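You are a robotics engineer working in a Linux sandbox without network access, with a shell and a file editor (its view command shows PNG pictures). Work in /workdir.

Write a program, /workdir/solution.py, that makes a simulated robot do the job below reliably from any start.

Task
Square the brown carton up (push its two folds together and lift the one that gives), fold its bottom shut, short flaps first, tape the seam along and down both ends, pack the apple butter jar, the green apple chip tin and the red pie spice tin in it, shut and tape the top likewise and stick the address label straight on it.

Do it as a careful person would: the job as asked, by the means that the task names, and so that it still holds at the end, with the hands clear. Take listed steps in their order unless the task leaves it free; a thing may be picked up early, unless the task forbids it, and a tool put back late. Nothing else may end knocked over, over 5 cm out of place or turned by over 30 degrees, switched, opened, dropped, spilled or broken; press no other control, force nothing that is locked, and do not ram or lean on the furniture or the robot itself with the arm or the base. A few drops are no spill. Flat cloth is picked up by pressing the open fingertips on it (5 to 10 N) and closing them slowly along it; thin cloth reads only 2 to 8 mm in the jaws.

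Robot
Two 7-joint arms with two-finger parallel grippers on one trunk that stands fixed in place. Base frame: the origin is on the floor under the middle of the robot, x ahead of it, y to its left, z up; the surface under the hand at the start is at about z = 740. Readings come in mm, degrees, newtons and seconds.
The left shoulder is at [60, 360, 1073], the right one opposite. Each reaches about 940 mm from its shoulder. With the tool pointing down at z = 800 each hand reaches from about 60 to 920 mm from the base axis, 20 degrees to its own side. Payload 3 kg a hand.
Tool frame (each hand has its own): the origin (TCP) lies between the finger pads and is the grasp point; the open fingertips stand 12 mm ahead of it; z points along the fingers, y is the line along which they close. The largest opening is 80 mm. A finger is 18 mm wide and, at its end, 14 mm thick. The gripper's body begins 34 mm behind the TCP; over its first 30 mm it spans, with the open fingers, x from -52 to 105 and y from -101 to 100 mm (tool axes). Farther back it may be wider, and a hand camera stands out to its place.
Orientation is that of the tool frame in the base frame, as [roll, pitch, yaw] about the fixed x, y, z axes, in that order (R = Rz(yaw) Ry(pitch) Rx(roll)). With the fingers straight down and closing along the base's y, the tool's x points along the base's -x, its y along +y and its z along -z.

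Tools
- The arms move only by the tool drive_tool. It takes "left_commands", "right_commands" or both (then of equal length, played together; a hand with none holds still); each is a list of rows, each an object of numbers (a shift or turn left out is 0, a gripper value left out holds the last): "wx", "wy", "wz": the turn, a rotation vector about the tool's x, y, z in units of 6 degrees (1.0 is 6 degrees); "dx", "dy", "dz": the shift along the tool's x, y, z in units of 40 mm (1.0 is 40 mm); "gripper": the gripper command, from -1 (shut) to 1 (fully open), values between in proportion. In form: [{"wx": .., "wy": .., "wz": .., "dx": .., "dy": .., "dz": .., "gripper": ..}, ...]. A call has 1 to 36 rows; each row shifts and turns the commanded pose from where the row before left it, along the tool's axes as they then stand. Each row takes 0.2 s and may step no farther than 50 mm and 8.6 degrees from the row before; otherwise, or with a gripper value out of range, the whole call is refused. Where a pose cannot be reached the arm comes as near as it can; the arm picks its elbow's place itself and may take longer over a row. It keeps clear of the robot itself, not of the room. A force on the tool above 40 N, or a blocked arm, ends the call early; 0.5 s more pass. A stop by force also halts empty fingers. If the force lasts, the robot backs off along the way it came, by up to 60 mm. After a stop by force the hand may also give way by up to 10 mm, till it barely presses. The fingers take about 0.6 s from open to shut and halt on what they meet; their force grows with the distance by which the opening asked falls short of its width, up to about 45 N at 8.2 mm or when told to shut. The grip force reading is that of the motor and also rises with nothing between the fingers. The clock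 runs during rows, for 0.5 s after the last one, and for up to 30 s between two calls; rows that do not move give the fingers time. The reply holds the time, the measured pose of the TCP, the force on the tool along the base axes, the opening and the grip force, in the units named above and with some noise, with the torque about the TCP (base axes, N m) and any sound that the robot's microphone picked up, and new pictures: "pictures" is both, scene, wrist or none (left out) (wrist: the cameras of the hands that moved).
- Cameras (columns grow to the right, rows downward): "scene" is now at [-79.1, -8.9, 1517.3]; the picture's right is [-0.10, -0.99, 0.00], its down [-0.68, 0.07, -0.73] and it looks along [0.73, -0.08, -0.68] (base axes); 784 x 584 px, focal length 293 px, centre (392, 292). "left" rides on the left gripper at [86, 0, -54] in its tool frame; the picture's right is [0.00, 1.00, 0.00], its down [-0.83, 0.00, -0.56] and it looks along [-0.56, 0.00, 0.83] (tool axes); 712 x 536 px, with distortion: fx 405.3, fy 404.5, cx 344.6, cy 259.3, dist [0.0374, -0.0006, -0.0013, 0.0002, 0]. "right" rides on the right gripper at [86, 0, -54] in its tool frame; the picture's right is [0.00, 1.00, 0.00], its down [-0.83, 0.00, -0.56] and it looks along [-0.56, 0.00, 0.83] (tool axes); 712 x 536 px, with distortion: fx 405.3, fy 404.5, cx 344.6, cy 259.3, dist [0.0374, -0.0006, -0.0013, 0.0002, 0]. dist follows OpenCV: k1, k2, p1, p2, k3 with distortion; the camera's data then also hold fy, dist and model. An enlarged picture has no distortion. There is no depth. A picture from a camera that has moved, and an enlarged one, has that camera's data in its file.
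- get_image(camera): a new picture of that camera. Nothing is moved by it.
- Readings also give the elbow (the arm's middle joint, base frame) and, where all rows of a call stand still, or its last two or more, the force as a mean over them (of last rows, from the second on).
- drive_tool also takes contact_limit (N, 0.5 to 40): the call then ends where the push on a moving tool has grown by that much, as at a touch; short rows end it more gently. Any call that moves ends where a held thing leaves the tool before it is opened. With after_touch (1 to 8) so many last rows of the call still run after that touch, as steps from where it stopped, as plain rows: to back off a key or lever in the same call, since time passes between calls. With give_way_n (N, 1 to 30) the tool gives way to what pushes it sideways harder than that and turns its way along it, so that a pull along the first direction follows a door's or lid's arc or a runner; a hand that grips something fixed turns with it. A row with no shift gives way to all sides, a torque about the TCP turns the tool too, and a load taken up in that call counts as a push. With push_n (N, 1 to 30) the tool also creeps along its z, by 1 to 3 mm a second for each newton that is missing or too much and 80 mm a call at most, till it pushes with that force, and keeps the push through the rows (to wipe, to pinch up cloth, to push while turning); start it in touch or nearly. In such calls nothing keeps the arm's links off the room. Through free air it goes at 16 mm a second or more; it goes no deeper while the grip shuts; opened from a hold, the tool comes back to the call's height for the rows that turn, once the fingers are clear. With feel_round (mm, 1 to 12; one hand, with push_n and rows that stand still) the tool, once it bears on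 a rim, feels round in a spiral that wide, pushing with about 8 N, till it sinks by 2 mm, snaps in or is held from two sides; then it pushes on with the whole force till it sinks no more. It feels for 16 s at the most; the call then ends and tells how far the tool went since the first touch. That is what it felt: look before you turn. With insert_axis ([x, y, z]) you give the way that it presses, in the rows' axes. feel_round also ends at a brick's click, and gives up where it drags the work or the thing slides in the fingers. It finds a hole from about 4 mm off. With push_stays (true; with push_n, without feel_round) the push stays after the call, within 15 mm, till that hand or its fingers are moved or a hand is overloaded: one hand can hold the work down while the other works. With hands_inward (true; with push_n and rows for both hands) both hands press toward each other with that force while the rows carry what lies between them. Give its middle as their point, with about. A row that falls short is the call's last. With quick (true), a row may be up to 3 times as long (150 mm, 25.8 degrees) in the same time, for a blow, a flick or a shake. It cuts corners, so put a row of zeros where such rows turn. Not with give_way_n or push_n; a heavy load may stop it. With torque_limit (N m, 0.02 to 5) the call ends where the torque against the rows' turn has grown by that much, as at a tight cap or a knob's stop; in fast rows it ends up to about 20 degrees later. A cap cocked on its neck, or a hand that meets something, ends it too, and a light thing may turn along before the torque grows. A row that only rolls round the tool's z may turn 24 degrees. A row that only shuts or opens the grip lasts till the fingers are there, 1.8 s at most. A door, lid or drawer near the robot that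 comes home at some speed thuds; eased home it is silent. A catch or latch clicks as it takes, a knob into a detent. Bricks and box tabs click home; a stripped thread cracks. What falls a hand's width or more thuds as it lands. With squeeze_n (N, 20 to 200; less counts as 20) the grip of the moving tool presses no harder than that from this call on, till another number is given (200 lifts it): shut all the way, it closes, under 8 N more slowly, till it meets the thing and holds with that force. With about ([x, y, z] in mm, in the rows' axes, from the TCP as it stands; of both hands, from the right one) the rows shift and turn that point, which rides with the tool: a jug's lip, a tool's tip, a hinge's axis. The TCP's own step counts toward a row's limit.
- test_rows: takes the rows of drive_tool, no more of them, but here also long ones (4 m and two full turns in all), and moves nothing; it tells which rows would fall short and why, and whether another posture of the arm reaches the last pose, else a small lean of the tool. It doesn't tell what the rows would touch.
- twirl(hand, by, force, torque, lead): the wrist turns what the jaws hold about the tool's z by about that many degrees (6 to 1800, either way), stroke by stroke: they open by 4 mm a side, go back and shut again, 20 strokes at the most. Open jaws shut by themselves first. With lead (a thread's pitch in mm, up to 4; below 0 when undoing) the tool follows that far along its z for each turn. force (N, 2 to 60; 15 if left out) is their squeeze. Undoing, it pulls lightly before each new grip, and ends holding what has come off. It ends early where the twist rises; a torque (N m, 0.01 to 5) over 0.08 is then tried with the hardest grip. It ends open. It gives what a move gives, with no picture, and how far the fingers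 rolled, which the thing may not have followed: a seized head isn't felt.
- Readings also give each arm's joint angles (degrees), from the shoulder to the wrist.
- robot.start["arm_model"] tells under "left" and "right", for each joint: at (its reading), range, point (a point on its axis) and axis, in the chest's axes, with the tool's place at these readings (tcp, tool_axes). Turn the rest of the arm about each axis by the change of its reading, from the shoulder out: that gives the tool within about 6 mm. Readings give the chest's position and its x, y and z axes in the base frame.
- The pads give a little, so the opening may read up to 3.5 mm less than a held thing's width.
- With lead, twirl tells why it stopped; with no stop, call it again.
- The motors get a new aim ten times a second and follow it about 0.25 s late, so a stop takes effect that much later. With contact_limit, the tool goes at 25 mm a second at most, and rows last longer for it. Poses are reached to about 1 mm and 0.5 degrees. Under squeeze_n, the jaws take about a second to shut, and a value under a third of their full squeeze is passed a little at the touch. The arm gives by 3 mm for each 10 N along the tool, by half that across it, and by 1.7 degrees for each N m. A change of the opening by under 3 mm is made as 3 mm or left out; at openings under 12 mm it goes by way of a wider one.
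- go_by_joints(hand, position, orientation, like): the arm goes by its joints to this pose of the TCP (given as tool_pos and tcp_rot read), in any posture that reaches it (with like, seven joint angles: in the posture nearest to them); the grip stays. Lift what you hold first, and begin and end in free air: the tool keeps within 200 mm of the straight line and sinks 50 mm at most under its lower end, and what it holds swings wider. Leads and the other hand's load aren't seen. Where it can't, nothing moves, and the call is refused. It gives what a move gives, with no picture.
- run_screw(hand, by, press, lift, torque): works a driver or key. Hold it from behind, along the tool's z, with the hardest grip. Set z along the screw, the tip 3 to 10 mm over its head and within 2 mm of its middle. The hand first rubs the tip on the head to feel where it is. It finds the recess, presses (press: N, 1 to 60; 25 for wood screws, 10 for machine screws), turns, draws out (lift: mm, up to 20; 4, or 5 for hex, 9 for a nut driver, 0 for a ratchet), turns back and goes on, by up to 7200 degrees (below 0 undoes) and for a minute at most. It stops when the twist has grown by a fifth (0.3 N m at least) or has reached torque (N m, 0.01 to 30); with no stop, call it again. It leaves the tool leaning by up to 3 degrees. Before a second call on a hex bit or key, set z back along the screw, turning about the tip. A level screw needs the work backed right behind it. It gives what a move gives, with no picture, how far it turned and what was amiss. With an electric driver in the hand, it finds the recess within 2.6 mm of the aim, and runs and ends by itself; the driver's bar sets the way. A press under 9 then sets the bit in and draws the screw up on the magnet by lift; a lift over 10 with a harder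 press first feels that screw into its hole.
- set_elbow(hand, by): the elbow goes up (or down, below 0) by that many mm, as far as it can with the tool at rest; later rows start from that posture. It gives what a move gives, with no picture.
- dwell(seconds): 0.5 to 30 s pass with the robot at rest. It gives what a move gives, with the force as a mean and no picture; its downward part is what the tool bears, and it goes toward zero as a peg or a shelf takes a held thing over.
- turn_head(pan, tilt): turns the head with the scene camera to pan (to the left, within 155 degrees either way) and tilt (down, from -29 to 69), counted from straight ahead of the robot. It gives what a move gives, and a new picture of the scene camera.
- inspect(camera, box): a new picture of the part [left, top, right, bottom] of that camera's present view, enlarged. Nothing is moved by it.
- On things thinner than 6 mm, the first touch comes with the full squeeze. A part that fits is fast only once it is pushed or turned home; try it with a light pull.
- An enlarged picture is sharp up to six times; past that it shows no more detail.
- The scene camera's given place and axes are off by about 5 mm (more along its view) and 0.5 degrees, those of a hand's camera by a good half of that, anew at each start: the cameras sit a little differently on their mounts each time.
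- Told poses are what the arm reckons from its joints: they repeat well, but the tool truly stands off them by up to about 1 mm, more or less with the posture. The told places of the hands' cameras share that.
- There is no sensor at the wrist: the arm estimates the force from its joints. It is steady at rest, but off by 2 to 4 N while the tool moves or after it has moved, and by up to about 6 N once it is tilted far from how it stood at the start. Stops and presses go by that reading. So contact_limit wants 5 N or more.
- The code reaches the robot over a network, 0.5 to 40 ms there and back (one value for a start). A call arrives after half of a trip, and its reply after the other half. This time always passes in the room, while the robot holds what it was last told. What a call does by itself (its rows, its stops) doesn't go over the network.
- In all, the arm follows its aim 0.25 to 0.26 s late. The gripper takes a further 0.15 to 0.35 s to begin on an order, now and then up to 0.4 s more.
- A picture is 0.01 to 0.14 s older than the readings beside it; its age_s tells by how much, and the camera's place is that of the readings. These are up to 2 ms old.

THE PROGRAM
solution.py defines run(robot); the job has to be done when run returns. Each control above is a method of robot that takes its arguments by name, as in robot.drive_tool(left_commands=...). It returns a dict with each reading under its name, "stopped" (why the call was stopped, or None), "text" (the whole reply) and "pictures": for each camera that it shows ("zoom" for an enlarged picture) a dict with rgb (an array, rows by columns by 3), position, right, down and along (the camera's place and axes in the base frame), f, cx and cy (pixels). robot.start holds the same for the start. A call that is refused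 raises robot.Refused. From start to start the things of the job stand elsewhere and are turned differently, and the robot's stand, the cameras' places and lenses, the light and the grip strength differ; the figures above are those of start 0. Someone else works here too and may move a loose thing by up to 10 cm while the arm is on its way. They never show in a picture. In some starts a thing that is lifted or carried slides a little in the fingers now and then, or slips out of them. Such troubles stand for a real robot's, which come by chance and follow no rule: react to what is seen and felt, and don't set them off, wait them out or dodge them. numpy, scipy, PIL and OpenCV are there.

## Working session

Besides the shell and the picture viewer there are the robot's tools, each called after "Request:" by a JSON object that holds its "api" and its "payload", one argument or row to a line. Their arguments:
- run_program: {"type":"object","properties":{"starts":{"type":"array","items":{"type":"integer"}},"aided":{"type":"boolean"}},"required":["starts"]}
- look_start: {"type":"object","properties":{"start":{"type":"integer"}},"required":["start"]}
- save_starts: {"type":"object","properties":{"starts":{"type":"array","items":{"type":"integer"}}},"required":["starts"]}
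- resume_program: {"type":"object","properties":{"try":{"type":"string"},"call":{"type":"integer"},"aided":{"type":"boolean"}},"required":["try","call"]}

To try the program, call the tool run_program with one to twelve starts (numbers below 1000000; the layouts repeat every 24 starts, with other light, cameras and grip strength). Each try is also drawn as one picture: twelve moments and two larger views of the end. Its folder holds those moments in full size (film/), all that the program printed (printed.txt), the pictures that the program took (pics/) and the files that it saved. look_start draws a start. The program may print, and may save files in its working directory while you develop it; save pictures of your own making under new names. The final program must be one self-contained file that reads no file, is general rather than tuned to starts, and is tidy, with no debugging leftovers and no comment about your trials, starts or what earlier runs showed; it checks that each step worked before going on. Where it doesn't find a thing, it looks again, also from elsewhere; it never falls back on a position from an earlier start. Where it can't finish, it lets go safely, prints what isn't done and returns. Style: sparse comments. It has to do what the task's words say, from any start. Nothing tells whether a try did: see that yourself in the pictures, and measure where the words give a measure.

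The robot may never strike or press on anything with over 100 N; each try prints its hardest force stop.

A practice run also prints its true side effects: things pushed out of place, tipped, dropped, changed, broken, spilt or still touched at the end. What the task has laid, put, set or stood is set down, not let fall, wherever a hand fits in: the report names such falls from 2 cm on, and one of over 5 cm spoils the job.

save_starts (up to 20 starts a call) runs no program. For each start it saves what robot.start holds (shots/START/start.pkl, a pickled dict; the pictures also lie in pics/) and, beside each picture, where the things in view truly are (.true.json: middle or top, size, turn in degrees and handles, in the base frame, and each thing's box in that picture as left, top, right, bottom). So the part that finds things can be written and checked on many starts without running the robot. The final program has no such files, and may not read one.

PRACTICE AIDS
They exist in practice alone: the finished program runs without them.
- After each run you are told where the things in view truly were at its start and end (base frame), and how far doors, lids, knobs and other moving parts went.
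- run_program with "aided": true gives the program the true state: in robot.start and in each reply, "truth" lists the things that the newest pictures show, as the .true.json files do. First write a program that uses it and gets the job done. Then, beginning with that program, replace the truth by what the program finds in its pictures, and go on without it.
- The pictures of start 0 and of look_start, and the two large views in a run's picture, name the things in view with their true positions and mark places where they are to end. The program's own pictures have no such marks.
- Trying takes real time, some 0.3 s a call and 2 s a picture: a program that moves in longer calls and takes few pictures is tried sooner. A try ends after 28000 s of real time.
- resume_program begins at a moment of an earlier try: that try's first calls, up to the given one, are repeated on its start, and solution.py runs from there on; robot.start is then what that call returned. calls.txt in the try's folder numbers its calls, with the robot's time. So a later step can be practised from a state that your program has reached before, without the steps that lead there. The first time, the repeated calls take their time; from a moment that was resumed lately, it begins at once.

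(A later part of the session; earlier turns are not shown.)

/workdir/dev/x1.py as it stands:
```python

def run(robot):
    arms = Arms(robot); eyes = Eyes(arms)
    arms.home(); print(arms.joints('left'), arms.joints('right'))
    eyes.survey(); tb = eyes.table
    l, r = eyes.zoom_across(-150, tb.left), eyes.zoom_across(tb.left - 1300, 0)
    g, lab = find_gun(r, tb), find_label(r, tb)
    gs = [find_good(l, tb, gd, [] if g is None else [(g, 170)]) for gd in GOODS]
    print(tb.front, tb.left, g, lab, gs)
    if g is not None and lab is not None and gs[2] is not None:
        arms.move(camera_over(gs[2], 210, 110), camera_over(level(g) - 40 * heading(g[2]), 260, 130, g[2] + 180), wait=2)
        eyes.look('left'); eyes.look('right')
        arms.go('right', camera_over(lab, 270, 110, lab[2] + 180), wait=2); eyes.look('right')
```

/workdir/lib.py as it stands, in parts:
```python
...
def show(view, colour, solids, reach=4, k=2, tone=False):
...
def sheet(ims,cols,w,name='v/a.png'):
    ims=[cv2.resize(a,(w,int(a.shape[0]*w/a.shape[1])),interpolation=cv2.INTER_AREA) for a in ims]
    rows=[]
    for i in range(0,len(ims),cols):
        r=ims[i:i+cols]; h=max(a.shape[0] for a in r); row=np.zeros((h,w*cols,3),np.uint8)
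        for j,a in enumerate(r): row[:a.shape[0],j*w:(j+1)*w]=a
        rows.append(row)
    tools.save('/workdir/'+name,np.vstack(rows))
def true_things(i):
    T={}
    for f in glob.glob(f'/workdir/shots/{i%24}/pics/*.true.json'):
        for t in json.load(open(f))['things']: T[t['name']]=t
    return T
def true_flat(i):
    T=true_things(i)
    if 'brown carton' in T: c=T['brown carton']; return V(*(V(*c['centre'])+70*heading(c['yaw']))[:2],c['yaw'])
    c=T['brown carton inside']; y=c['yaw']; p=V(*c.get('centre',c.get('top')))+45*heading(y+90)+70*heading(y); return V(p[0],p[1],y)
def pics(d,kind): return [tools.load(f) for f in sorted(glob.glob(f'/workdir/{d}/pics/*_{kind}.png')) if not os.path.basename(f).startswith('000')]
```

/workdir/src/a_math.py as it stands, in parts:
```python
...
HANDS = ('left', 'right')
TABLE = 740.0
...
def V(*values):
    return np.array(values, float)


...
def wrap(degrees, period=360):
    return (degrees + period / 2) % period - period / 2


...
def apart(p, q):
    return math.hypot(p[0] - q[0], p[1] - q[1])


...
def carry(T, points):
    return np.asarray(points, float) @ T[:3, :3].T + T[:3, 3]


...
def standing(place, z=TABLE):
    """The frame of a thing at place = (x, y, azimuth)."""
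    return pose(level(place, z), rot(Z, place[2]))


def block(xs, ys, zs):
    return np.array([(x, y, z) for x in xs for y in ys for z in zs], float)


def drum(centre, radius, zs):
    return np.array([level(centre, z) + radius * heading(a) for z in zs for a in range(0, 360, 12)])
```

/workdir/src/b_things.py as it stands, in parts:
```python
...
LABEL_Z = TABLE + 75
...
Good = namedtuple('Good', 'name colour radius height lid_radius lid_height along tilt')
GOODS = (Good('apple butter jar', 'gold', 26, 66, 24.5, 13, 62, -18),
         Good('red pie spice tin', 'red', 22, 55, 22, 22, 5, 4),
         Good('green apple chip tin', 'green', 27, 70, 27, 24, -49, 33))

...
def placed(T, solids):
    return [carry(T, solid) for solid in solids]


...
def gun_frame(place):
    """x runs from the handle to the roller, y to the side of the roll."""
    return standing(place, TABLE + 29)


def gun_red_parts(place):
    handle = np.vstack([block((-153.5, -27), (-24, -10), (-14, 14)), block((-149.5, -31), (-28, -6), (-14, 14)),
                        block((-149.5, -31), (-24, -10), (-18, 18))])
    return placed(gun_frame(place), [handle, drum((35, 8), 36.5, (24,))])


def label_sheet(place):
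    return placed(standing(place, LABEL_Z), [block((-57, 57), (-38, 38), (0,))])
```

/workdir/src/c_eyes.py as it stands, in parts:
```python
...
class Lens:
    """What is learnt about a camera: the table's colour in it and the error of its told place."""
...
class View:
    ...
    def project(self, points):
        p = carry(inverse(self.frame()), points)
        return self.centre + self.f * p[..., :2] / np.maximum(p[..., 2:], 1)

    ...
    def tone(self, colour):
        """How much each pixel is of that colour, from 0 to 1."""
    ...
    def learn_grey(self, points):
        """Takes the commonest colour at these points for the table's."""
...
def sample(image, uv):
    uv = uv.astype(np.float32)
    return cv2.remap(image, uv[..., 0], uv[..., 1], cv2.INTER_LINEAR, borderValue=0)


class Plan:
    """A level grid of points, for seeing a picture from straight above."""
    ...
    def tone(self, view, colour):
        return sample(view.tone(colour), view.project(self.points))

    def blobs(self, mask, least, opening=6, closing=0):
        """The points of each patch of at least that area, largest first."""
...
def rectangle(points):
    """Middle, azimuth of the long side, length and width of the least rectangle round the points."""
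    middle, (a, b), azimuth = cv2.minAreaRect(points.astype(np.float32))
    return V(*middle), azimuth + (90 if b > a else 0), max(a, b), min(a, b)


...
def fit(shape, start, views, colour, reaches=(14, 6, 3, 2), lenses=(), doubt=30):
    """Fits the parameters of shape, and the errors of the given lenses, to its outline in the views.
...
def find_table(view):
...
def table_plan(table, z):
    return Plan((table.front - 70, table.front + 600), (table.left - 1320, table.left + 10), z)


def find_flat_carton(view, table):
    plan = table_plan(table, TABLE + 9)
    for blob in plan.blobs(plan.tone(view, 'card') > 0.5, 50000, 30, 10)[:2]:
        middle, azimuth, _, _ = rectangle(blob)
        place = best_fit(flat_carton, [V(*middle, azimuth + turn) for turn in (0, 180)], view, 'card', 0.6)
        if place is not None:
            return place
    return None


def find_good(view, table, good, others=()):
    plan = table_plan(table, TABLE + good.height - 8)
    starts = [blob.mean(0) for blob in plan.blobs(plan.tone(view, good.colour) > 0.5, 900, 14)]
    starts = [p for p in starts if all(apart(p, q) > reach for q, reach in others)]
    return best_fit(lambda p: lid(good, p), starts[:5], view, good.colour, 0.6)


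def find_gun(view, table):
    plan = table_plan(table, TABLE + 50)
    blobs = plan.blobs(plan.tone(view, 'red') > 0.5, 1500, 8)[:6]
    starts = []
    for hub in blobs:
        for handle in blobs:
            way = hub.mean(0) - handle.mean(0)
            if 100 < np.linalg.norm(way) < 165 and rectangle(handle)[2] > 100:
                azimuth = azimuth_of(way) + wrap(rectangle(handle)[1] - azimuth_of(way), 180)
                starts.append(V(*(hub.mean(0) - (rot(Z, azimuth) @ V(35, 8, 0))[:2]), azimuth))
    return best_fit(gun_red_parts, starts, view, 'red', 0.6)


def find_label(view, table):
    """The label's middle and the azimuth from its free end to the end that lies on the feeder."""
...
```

View /workdir/v/a.png

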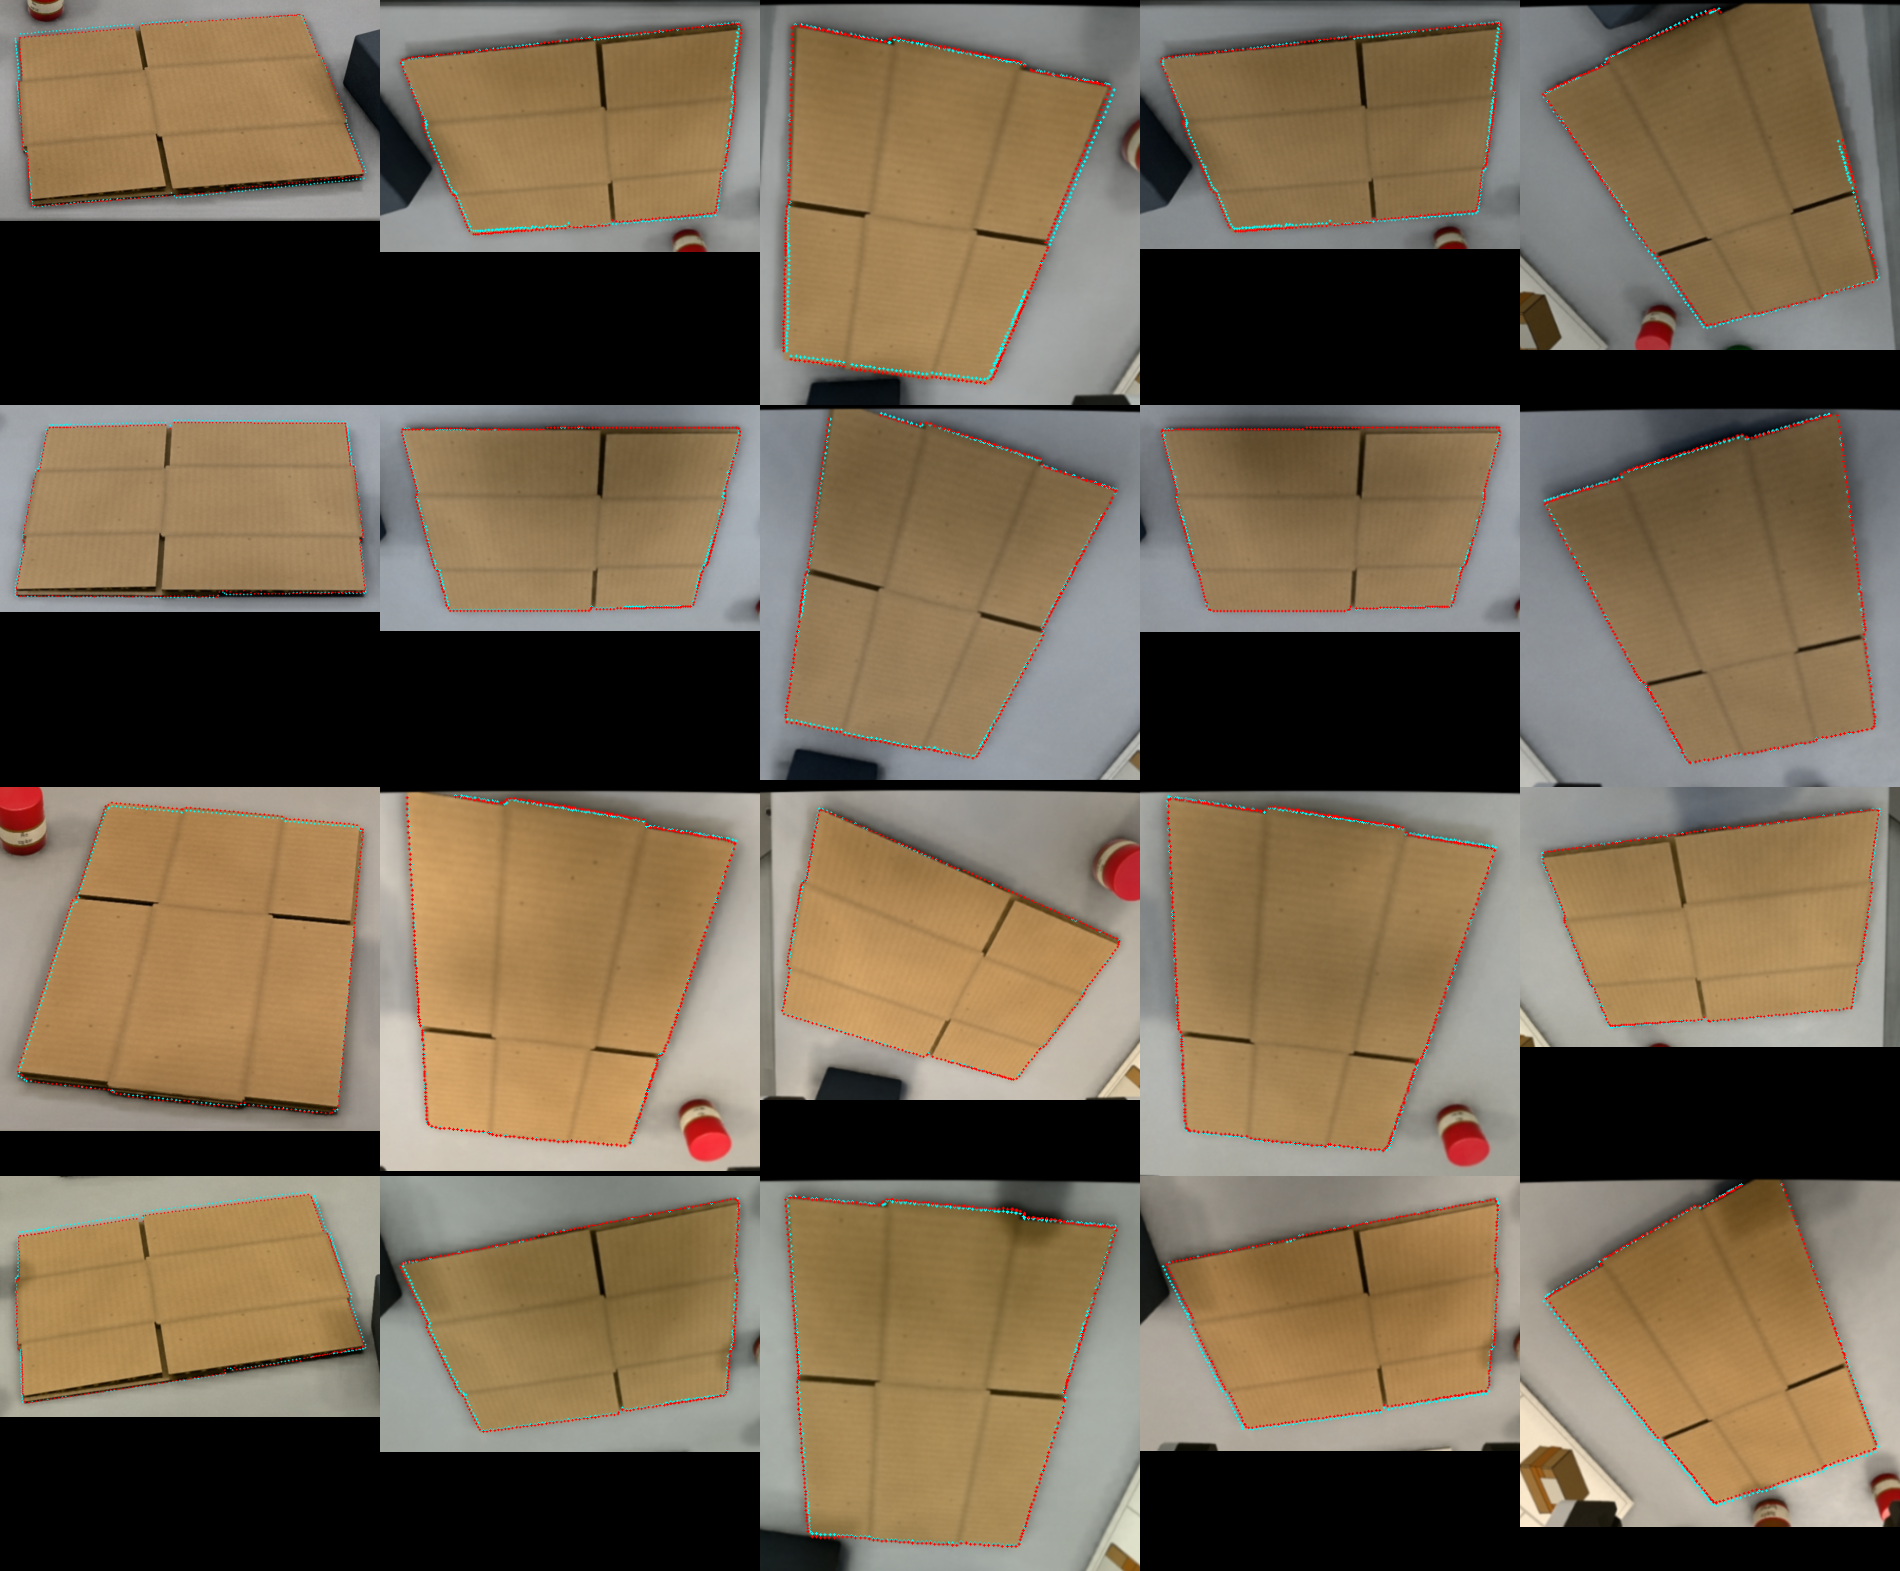

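```bash
cd /workdir; python3 - <<'EOF'
s=open('src/c_eyes.py').read()
old=s[s.index('def find_flat_carton'):s.index('def find_good')]
new='''def find_flat_carton(view, table):
    """The slots between the upper layer's flaps lie nearer to the left fold, which tells the ends apart."""
    def slots(place):
        across = [*range(-110, -60, 3), *range(60, 110, 3)]
        points = carry(standing(place, TABLE + 12), block(range(-44, -15), across, (0,))).reshape(29, -1, 3)
        shades = sample(view.rgb[..., 0], view.project(points)).mean(1)
        return 1 - shades.min() / (np.median(shades) + 1)

    plan = table_plan(table, TABLE + 9)
    for blob in plan.blobs(plan.tone(view, 'card') > 0.5, 50000, 30, 10)[:2]:
        middle, azimuth, _, _ = rectangle(blob)
        fits = [fit(flat_carton, V(*middle, wrap(azimuth + turn)), [view], 'card') for turn in (0, 180)]
        place, share = max(fits, key=lambda f: slots(f[0]))
        if share > 0.4 and slots(place) > 0.15:
            return place
    return None


'''
open('src/c_eyes.py','w').write(s.replace(old,new))
EOF
cat > t9.py <<'EOF'
from lib import *
ims=[]
def calib(i):
    d=sorted(glob.glob(f'runs/04*_start{i}'))[-1]
    T=true_things(i); L={'scene': Lens(6, 0.6), 'left': Lens(3, 0.35), 'right': Lens(3, 0.35)}
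    wide=View(pics(d,'scene')[0],L['scene']); tb=find_table(wide); place=find_flat_carton(wide,tb)
    zs=[View(p,L['scene']) for p in pics(d,'zoom')]
    W={h:[View(p,L[h]) for p in pics(d,h)] for h in HANDS}
    around = Plan((tb.front + 10, place[0] + 200), (place[1] - 350, place[1] + 350), TABLE, 8).points.reshape(-1,3)
    for h in HANDS: W[h][0].learn_grey(around)
    views=[zs[0]]+W['left'][:2]+W['right'][:2]
    tr=true_flat(i)
    t0=time.time()
    p,s=fit(flat_carton,place,views,'card',reaches=(28,14,6,3,2,2),lenses=list(L.values()))
    e=p-tr; e[2]=wrap(e[2])
    print(i,e,f'{s:.2f} {time.time()-t0:.1f}s',*[l.error for l in L.values()])
    return d,T,L,wide,tb,zs,W,p
if __name__=='__main__':
  for i in map(int,sys.argv[1:]):
    d,T,L,wide,tb,zs,W,p=calib(i)
    tb=find_table(wide)
    l,r=zs[1:3]
    g,lab=find_gun(r,tb),find_label(r,tb)
    def err(p,n,y=None):
        if p is None: return 'None'
        if n not in T: return f'?{p}'
        e=p[:2]-T[n]['centre'][:2]
        return f'{e}'+('' if y is None else f'{wrap(p[2]-T[n]["yaw"]-y):.1f}')
    print('    gun',err(g,'red tape gun',0),'label',err(lab,'address label',90),*[err(find_good(l,tb,gd,[] if g is None else [(g,170)]),gd.name) for gd in GOODS])
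    if len(W['right'])>3:
        print('    close gun',err(find_gun(W['right'][2],tb),'red tape gun',0),'label',err(find_label(W['right'][3],tb),'address label',90),err(find_good(W['left'][2],tb,GOODS[2]),GOODS[2].name))
EOF
python3 t9.py 0 1 2 3 4 5 6 7 8 9 10 11
```

```text
0 [ 0.3 -0.2  0.4] 0.99 0.3s [ 1.1 -1.6  4.3  0.7  0.4 -0.1] [ 1.5  1.9  4.4 -0.1  0.1  0. ] [ 1.8 -2.   2.8 -0.2  0.2 -0.1]
    gun ?[ 735.2 -523.3   -6.4] label [0.5 0.8]0.2 [-1.1 -1.2] [-2.6 -0.6] [-0.5 -0.7]
    close gun ?[ 734.9 -525.    -6.3] label [ 0.2 -0.2]0.4 [0.7 0.5]
1 [ 0.9 -0.5 -0.1] 0.87 0.3s [-1.1  4.   3.4  0.3  0.2 -0.3] [ 1.   1.3  1.4 -0.2 -0.1 -0.2] [-2.  -1.4 -9.4 -0.2 -0.   0.2]
    gun ?[ 783.6 -524.3   11.2] label [ 2.3 -0.2]-0.1 [ 0.2 -1. ] [-1.1 -1. ] [ 0.5 -1.3]
    close gun ?[ 781.4 -525.2   11. ] label [-0.1 -1. ]-0.0 [0.9 0.5]
2 [ 0.5 -0.7 -0.4] 0.98 0.3s [ 5.   6.6 -7.8 -0.   0.3 -0.1] [ 0.8  0.3 -0.7 -0.4 -0.   0.1] [-3.6 -0.  -5.2 -0.2  0.1  0.2]
    gun ?[ 786.6 -412.4   -1.6] label [0.4 0.8]-0.1 [ 0.3 -0.9] [-1.8 -1.5] [ 0.1 -2. ]
    close gun ?[ 786.  -415.2   -1.6] label [ 0.4 -0.6]0.1 [0.4 0.1]
3 [ 0.8 -0.6 -0.1] 0.89 0.3s [-4.1 -0.4  8.3  0.7 -0.  -0.2] [ 1.3 -1.3  3.1 -0.1 -0.1  0. ] [-4.5 -1.3  2.9 -0.5  0.1  0.1]
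    gun [3.3 2.2]1.1 label [1.  0.3]-0.1 [ 0.7 -1.5] [-1.5 -1.6] [ 0.6 -1.3]
    close gun [3.6 0.1]0.8 label [-0.  -1.6]0.0 [0.1 1.2]
4 [1.1 0.3 0.1] 0.95 0.3s [ 2.3 -0.4  2.8  0.4 -0.1 -0.5] [-0.8 -0.5  1.  -0.   0.2  0.2] [ 0.2  3.4  1.5 -0.1 -0.2  0.1]
    gun ?[ 833.8 -486.3   14.1] label [2.3 0.8]-0.2 [-0.6 -0.8] [-2.3 -1. ] [-1.1 -1.3]
    close gun ?[ 831.6 -487.3   14.7] label [0.7 0.1]0.0 [0.9 1. ]
5 [-0.7 -0.6  0. ] 0.94 0.3s [ 1.6 -4.8  7.  -0.3  0.3  0. ] [-1.3  2.   3.8 -0.2  0.2  0.1] [-3.2  1.1 -1.4  0.1 -0.3  0.1]
    gun ?[ 729.6 -373.4   10.5] label [0.1 0.2]-0.3 [ 2.5 -1.4] [-1.1 -2.2] [ 2.7 -2.1]
    close gun ?[ 730.8 -375.3   10.5] label [ 0.6 -0.5]-0.3 [-0.7 -1.1]
6 [ 0.2 -0.4  0.2] 0.99 0.3s [ 0.6 -3.4 -2.8 -0.1  0.1 -0.1] [ 1.9  1.  -0.3 -0.1 -0.  -0.1] [-0.8 -0.7  4.2 -0.5  0.   0. ]
    gun [4.2 2. ]1.1 label [0.9 0.1]-0.4 [-0.3 -1.8] [-3.5 -2.6] [-1.5 -1.8]
    close gun [2.2 0.5]1.4 label [-0.8 -0.4]-0.3 [ 1.1 -0.5]
7 [ 1.   1.3 -0.5] 0.96 0.3s [-1.8  4.6  2.9  0.9  0.   0.5] [-0.7 -0.4  4.1 -0.1 -0.  -0.1] [-2.   2.7 -3.9 -0.2  0.1  0. ]
    gun ?[ 790.3 -337.2   -0.7] label [1.3 1.6]-0.6 [-0.2 -1.8] [-0.  -0.8] [ 0.4 -0. ]
    close gun ?[ 791.2 -340.5   -0.2] label [ 1.1 -0.2]-0.5 [0.2 0.7]
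8 [ 0.9 -0.3 -0.2] 0.94 0.3s [-1.7  2.4  3.4  0.3  0.1 -0.1] [ 1.2  3.   4.5 -0.1  0.1  0.1] [ 0.5  2.9 -2.8 -0.3  0.1 -0.2]
    gun ?[ 906.2 -455.3   -4.8] label [-0.4  1.6]-0.3 [ 1.6 -0.8] [ 0. -2.] [ 1.1 -1. ]
9 [ 0.1 -0.2  0.1] 0.94 0.3s [ 0.9 -1.  12.7 -0.1  0.1  0. ] [ 2.   0.9 -1.5  0.   0.   0. ] [-2.8 -2.2 -3.8  0.   0.2  0.1]
    gun [2.3 3.5]0.4 label [0.2 1.4]-0.1 [0.3 0. ] [-1.3 -0.8] [-0.1 -1.2]
    close gun [ 1.3 -0. ]0.4 label [-1.2 -1. ]-0.1 [-0.   0.3]
10 [-0.2  0.2 -0.2] 0.87 0.3s [-1.9 -3.8 13.7 -0.6  0.1  0.2] [ 1.1  1.4 -1.1  0.1 -0.  -0.1] [ 1.6 -1.6 -5.7 -0.5  0.1 -0.1]
    gun ?[ 721.2 -470.6   22.3] label None [-0.7 -0.7] [-1.5 -1.5] [-0.6 -0.7]
11 [ 0.3  0.5 -0.2] 0.93 0.3s [-3.1  0.9  4.8  0.2  0.  -0.4] [ 0.2 -1.7  1.1  0.1 -0.1 -0.2] [-0.6  2.2 -2.8 -0.2 -0.   0.1]
    gun [3.3 3.8]1.3 label [0.7 1.8]0.1 [-1.4  0.3] [-2.3 -0.1] [-0.1 -0.3]
    close gun [2.7 2.4]1.4 label [0.5 1.3]0.0 [1.2 0.7]
```

```bash
cd /workdir; cat > t10.py <<'EOF'
from t9 import *
ims=[]
for i in (3,6,9,11):
    d,T,L,wide,tb,zs,W,p=calib(i)
    t=T['red tape gun']; print(t['centre'],t['yaw'],t['size']); g=V(*t['centre'][:2],t['yaw'])
    ims.append(show(W['right'][2],'red',gun_red_parts(g),k=2))
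for i in (3,11):
    d,T,L,wide,tb,zs,W,p=calib(i)
    t=T['red tape gun']; g=V(*t['centre'][:2],t['yaw'])
    ims.append(show(zs[2],'red',gun_red_parts(g),k=3))
d,T,L,wide,tb,zs,W,p=calib(10)
ims.append(np.clip(zs[2].rgb,0,255).astype(np.uint8))
sheet(ims,4,450)
EOF
python3 t10.py
```

```text
3 [ 0.8 -0.6 -0.1] 0.89 0.3s [-4.1 -0.4  8.3  0.7 -0.  -0.2] [ 1.3 -1.3  3.1 -0.1 -0.1  0. ] [-4.5 -1.3  2.9 -0.5  0.1  0.1]
[729.0, -376.0, 769.0] 10.0 [307.0, 125.0, 58.0]
6 [ 0.2 -0.4  0.2] 0.99 0.2s [ 0.6 -3.4 -2.8 -0.1  0.1 -0.1] [ 1.9  1.  -0.3 -0.1 -0.  -0.1] [-0.8 -0.7  4.2 -0.5  0.   0. ]
[722.0, -434.0, 769.0] -12.0 [307.0, 125.0, 58.0]
9 [ 0.1 -0.2  0.1] 0.94 0.3s [ 0.9 -1.  12.7 -0.1  0.1  0. ] [ 2.   0.9 -1.5  0.   0.   0. ] [-2.8 -2.2 -3.8  0.   0.2  0.1]
[539.0, -530.0, 769.0] 4.0 [307.0, 125.0, 58.0]
11 [ 0.3  0.5 -0.2] 0.93 0.3s [-3.1  0.9  4.8  0.2  0.  -0.4] [ 0.2 -1.7  1.1  0.1 -0.1 -0.2] [-0.6  2.2 -2.8 -0.2 -0.   0.1]
[724.0, -464.0, 769.0] 13.0 [307.0, 125.0, 58.0]
3 [ 0.8 -0.6 -0.1] 0.89 0.3s [-4.1 -0.4  8.3  0.7 -0.  -0.2] [ 1.3 -1.3  3.1 -0.1 -0.1  0. ] [-4.5 -1.3  2.9 -0.5  0.1  0.1]
11 [ 0.3  0.5 -0.2] 0.93 0.3s [-3.1  0.9  4.8  0.2  0.  -0.4] [ 0.2 -1.7  1.1  0.1 -0.1 -0.2] [-0.6  2.2 -2.8 -0.2 -0.   0.1]
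10 [-0.2  0.2 -0.2] 0.87 0.3s [-1.9 -3.8 13.7 -0.6  0.1  0.2] [ 1.1  1.4 -1.1  0.1 -0.  -0.1] [ 1.6 -1.6 -5.7 -0.5  0.1 -0.1]
```

View /workdir/v/a.png

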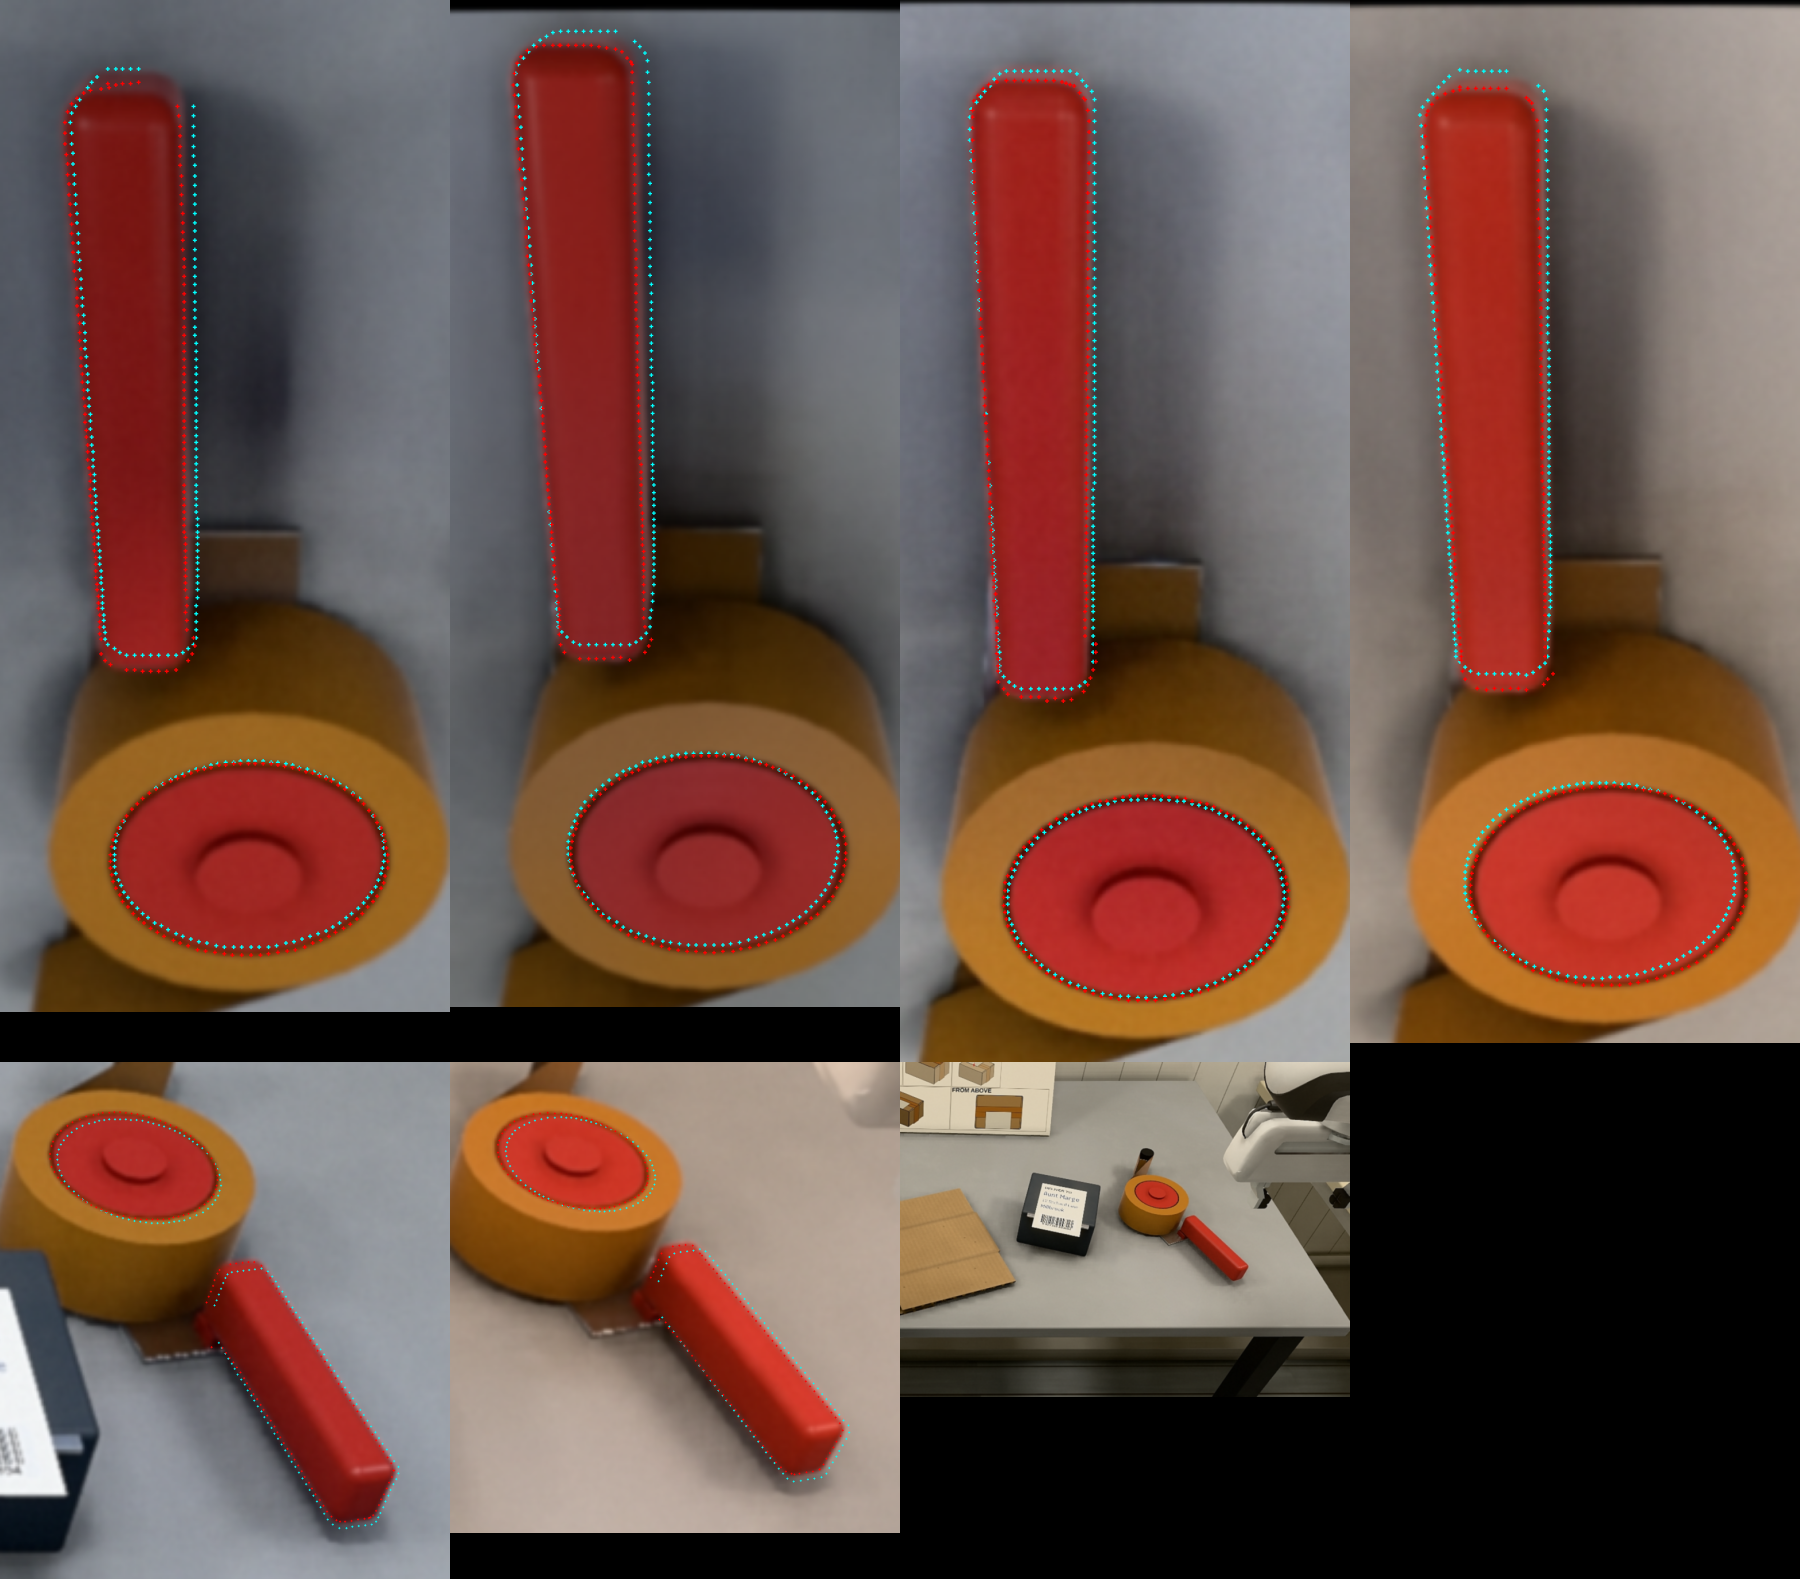

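```bash
cd /workdir; cat > t10.py <<'EOF'
from t9 import *
G={1:(779,-526,10),2:(783,-415,-2),3:(729,-376,10),4:(829,-489,13),5:(729,-376,10),6:(722,-434,-12),9:(539,-530,4),11:(724,-464,13)}
R=[]
for i,g in G.items():
    d,T,L,wide,tb,zs,W,p=calib(i)
    def shape(q):
        u0,u1,v,w,hu,hv,r,zt=q
        handle = np.vstack([block((u0, u1), (v-w+4, v+w-4), (-14, zt-4)), block((u0+4, u1-4), (v-w, v+w), (-14, zt-4)),
                        block((u0+4, u1-4), (v-w+4, v+w-4), (-18, zt))])
        return placed(gun_frame(V(*g)), [handle, drum((hu, hv), r, (24,))])
    q,s=fit(shape,V(-152,-25,-17,11,35,8,37,18),[W['right'][2],zs[2]],'red',reaches=(5,3,2),doubt=5); R.append(q)
print(np.array(R)); print(np.mean(R,0))
for i in range(12):
    d,T,L,wide,tb,zs,W,p=calib(i); v=zs[2]
    t=T['address label']; P=carry(standing(V(*t['centre'][:2],t['yaw']+90),LABEL_Z),block((10,30,50,70),(-50,50),(0,)))
    c=sample(v.rgb,v.project(P)[None])[0]/v.lens.grey; c=np.median(c,0); print('      feeder',(c*100).round(), round(100*(c[0]-c[2])/(c.sum()+.4),1), v.lens.grey)
EOF
python3 t10.py | grep -v '^[0-9]'
```

```text
[[-150.4  -20.4  -18.2    9.9   36.6    8.7   37.5   16.7]
 [-150.2  -15.7  -18.8   10.3   38.2    8.6   37.6   11. ]
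 [-149.6  -17.6  -19.1   10.5   37.5    8.2   37.7   13.6]
 [-149.9  -18.9  -18.7    9.5   37.5    9.1   37.7   15.9]
 [-151.7  -19.8  -17.9   10.3   36.8    9.1   37.5   13.8]
 [-150.9  -17.1  -19.1   10.    37.3    9.7   37.6   11.4]
 [-151.9  -19.6  -18.    10.6   35.5    8.4   37.6   12.1]
 [-149.9  -19.6  -17.5   10.1   37.6   10.5   37.5   15. ]]
[-150.5  -18.6  -18.4   10.2   37.1    9.    37.6   13.7]
      feeder [38. 42. 46.] -5.1 [160.4 159.9 159. ]
      feeder [38. 40. 43.] -3.0 [188.5 188.  175.8]
      feeder [40. 44. 48.] -4.7 [154.7 155.4 156.6]
      feeder [38. 43. 48.] -6.1 [157.7 162.8 169.5]
      feeder [37. 41. 45.] -5.2 [140.1 151.6 157. ]
      feeder [42. 45. 49.] -3.7 [176.2 167.  156.5]
      feeder [36. 41. 46.] -6.2 [145.6 147.6 151.6]
      feeder [38. 42. 44.] -3.9 [170.9 169.6 154.9]
      feeder [35. 39. 43.] -5.5 [155.4 168.7 173.7]
      feeder [35. 40. 47.] -7.5 [142.1 145.1 146. ]
      feeder [41. 44. 45.] -2.8 [169.3 163.8 150.6]
      feeder [45. 47. 50.] -2.8 [179.4 162.3 148.9]
```

```bash
cd /workdir; python3 - <<'EOF'
s=open('src/b_things.py').read()
old=s[s.index('def gun_red_parts'):s.index('def label_sheet')]
new='''def gun_red_parts(place):
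    handle = np.vstack([block((-150.5, -18.5), (-24.6, -12.2), (-14, 10)), block((-146.5, -22.5), (-28.6, -8.2), (-14, 10)),
                        block((-146.5, -22.5), (-24.6, -12.2), (-18, 14))])
    return placed(gun_frame(place), [handle, drum((37.1, 9), 37.6, (24,))])


'''
s=s.replace(old,new)
s=s.replace("""         Good('red pie spice tin', 'red', 22, 55, 22, 22, 5, 4),
         Good('green apple chip tin', 'green', 27, 70, 27, 24, -49, 33))""","""         Good('green apple chip tin', 'green', 27, 70, 27, 24, -49, 33),
         Good('red pie spice tin', 'red', 22, 55, 22, 22, 5, 4))""")
open('src/b_things.py','w').write(s)
s=open('src/c_eyes.py').read()
s=s.replace("V(35, 8, 0)","V(37, 9, 0)")
open('src/c_eyes.py','w').write(s)
EOF
sed -i 's/GOODS\[2\]/GOODS[1]/g' t9.py dev/x1.py
cat > t10.py <<'EOF'
from t9 import *
ims=[]
for i in (10,11):
    d,T,L,wide,tb,zs,W,p=calib(i); v=zs[2]
    plan=table_plan(tb,LABEL_Z)
    ims+= [(np.dstack([plan.tone(v,c)]*3)*255).astype(np.uint8)[::-1,::-1][:,250:] for c in ('dark','white')]
sheet(ims,4,400)
EOF
python3 t10.py
```

```text
10 [-0.2  0.2 -0.2] 0.87 0.3s [-1.9 -3.8 13.7 -0.6  0.1  0.2] [ 1.1  1.4 -1.1  0.1 -0.  -0.1] [ 1.6 -1.6 -5.7 -0.5  0.1 -0.1]
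11 [ 0.3  0.5 -0.2] 0.93 0.3s [-3.1  0.9  4.8  0.2  0.  -0.4] [ 0.2 -1.7  1.1  0.1 -0.1 -0.2] [-0.6  2.2 -2.8 -0.2 -0.   0.1]
```

View /workdir/v/a.png

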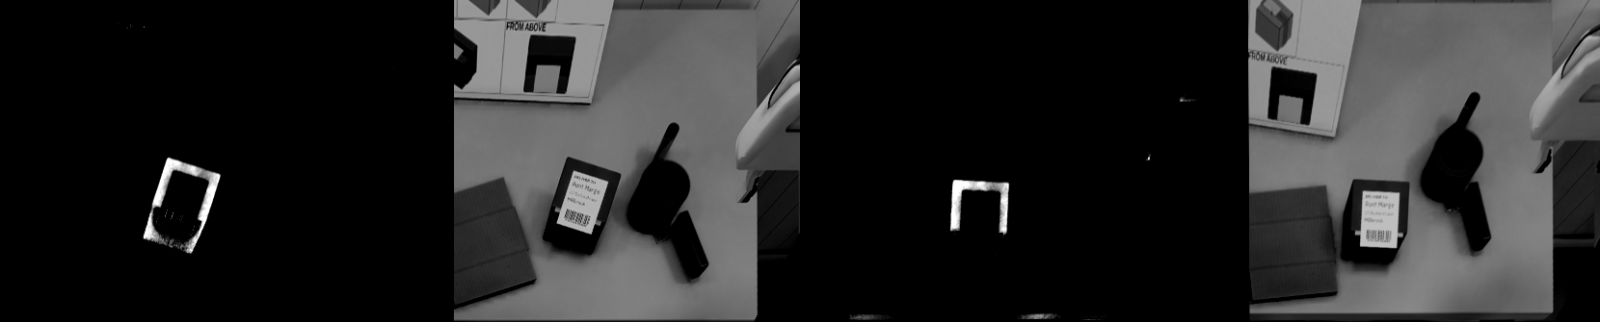

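```bash
cd /workdir; cat > t10.py <<'EOF'
from t9 import *
ims=[]
for i in (10,):
    d,T,L,wide,tb,zs,W,p=calib(i); view=zs[2]; table=tb
    plan = table_plan(table, LABEL_Z)
    dark, white = plan.tone(view, 'dark') > 0.5, plan.tone(view, 'white')
    for feeder in plan.blobs(dark & (plan.points[..., 0] > table.front + 5), 4000, 8, 4)[:4]:
        hull = cv2.convexHull(feeder.astype(np.float32)); print(len(feeder)*4,cv2.contourArea(hull))
        near = np.linalg.norm(plan.points[..., :2] - hull[:, 0].mean(0), axis=-1) < 130
        print(np.percentile(white[near], [30,50,70,80,90,95,99]).round(3)*100)
        for sheet_ in plan.blobs(near & (white > 0.85 * np.percentile(white[near], 95)), 4000, 10, 14):
            print(rectangle(sheet_))
EOF
python3 t10.py
```

```text
10 [-0.2  0.2 -0.2] 0.87 0.3s [-1.9 -3.8 13.7 -0.6  0.1  0.2] [ 1.1  1.4 -1.1  0.1 -0.  -0.1] [ 1.6 -1.6 -5.7 -0.5  0.1 -0.1]
```

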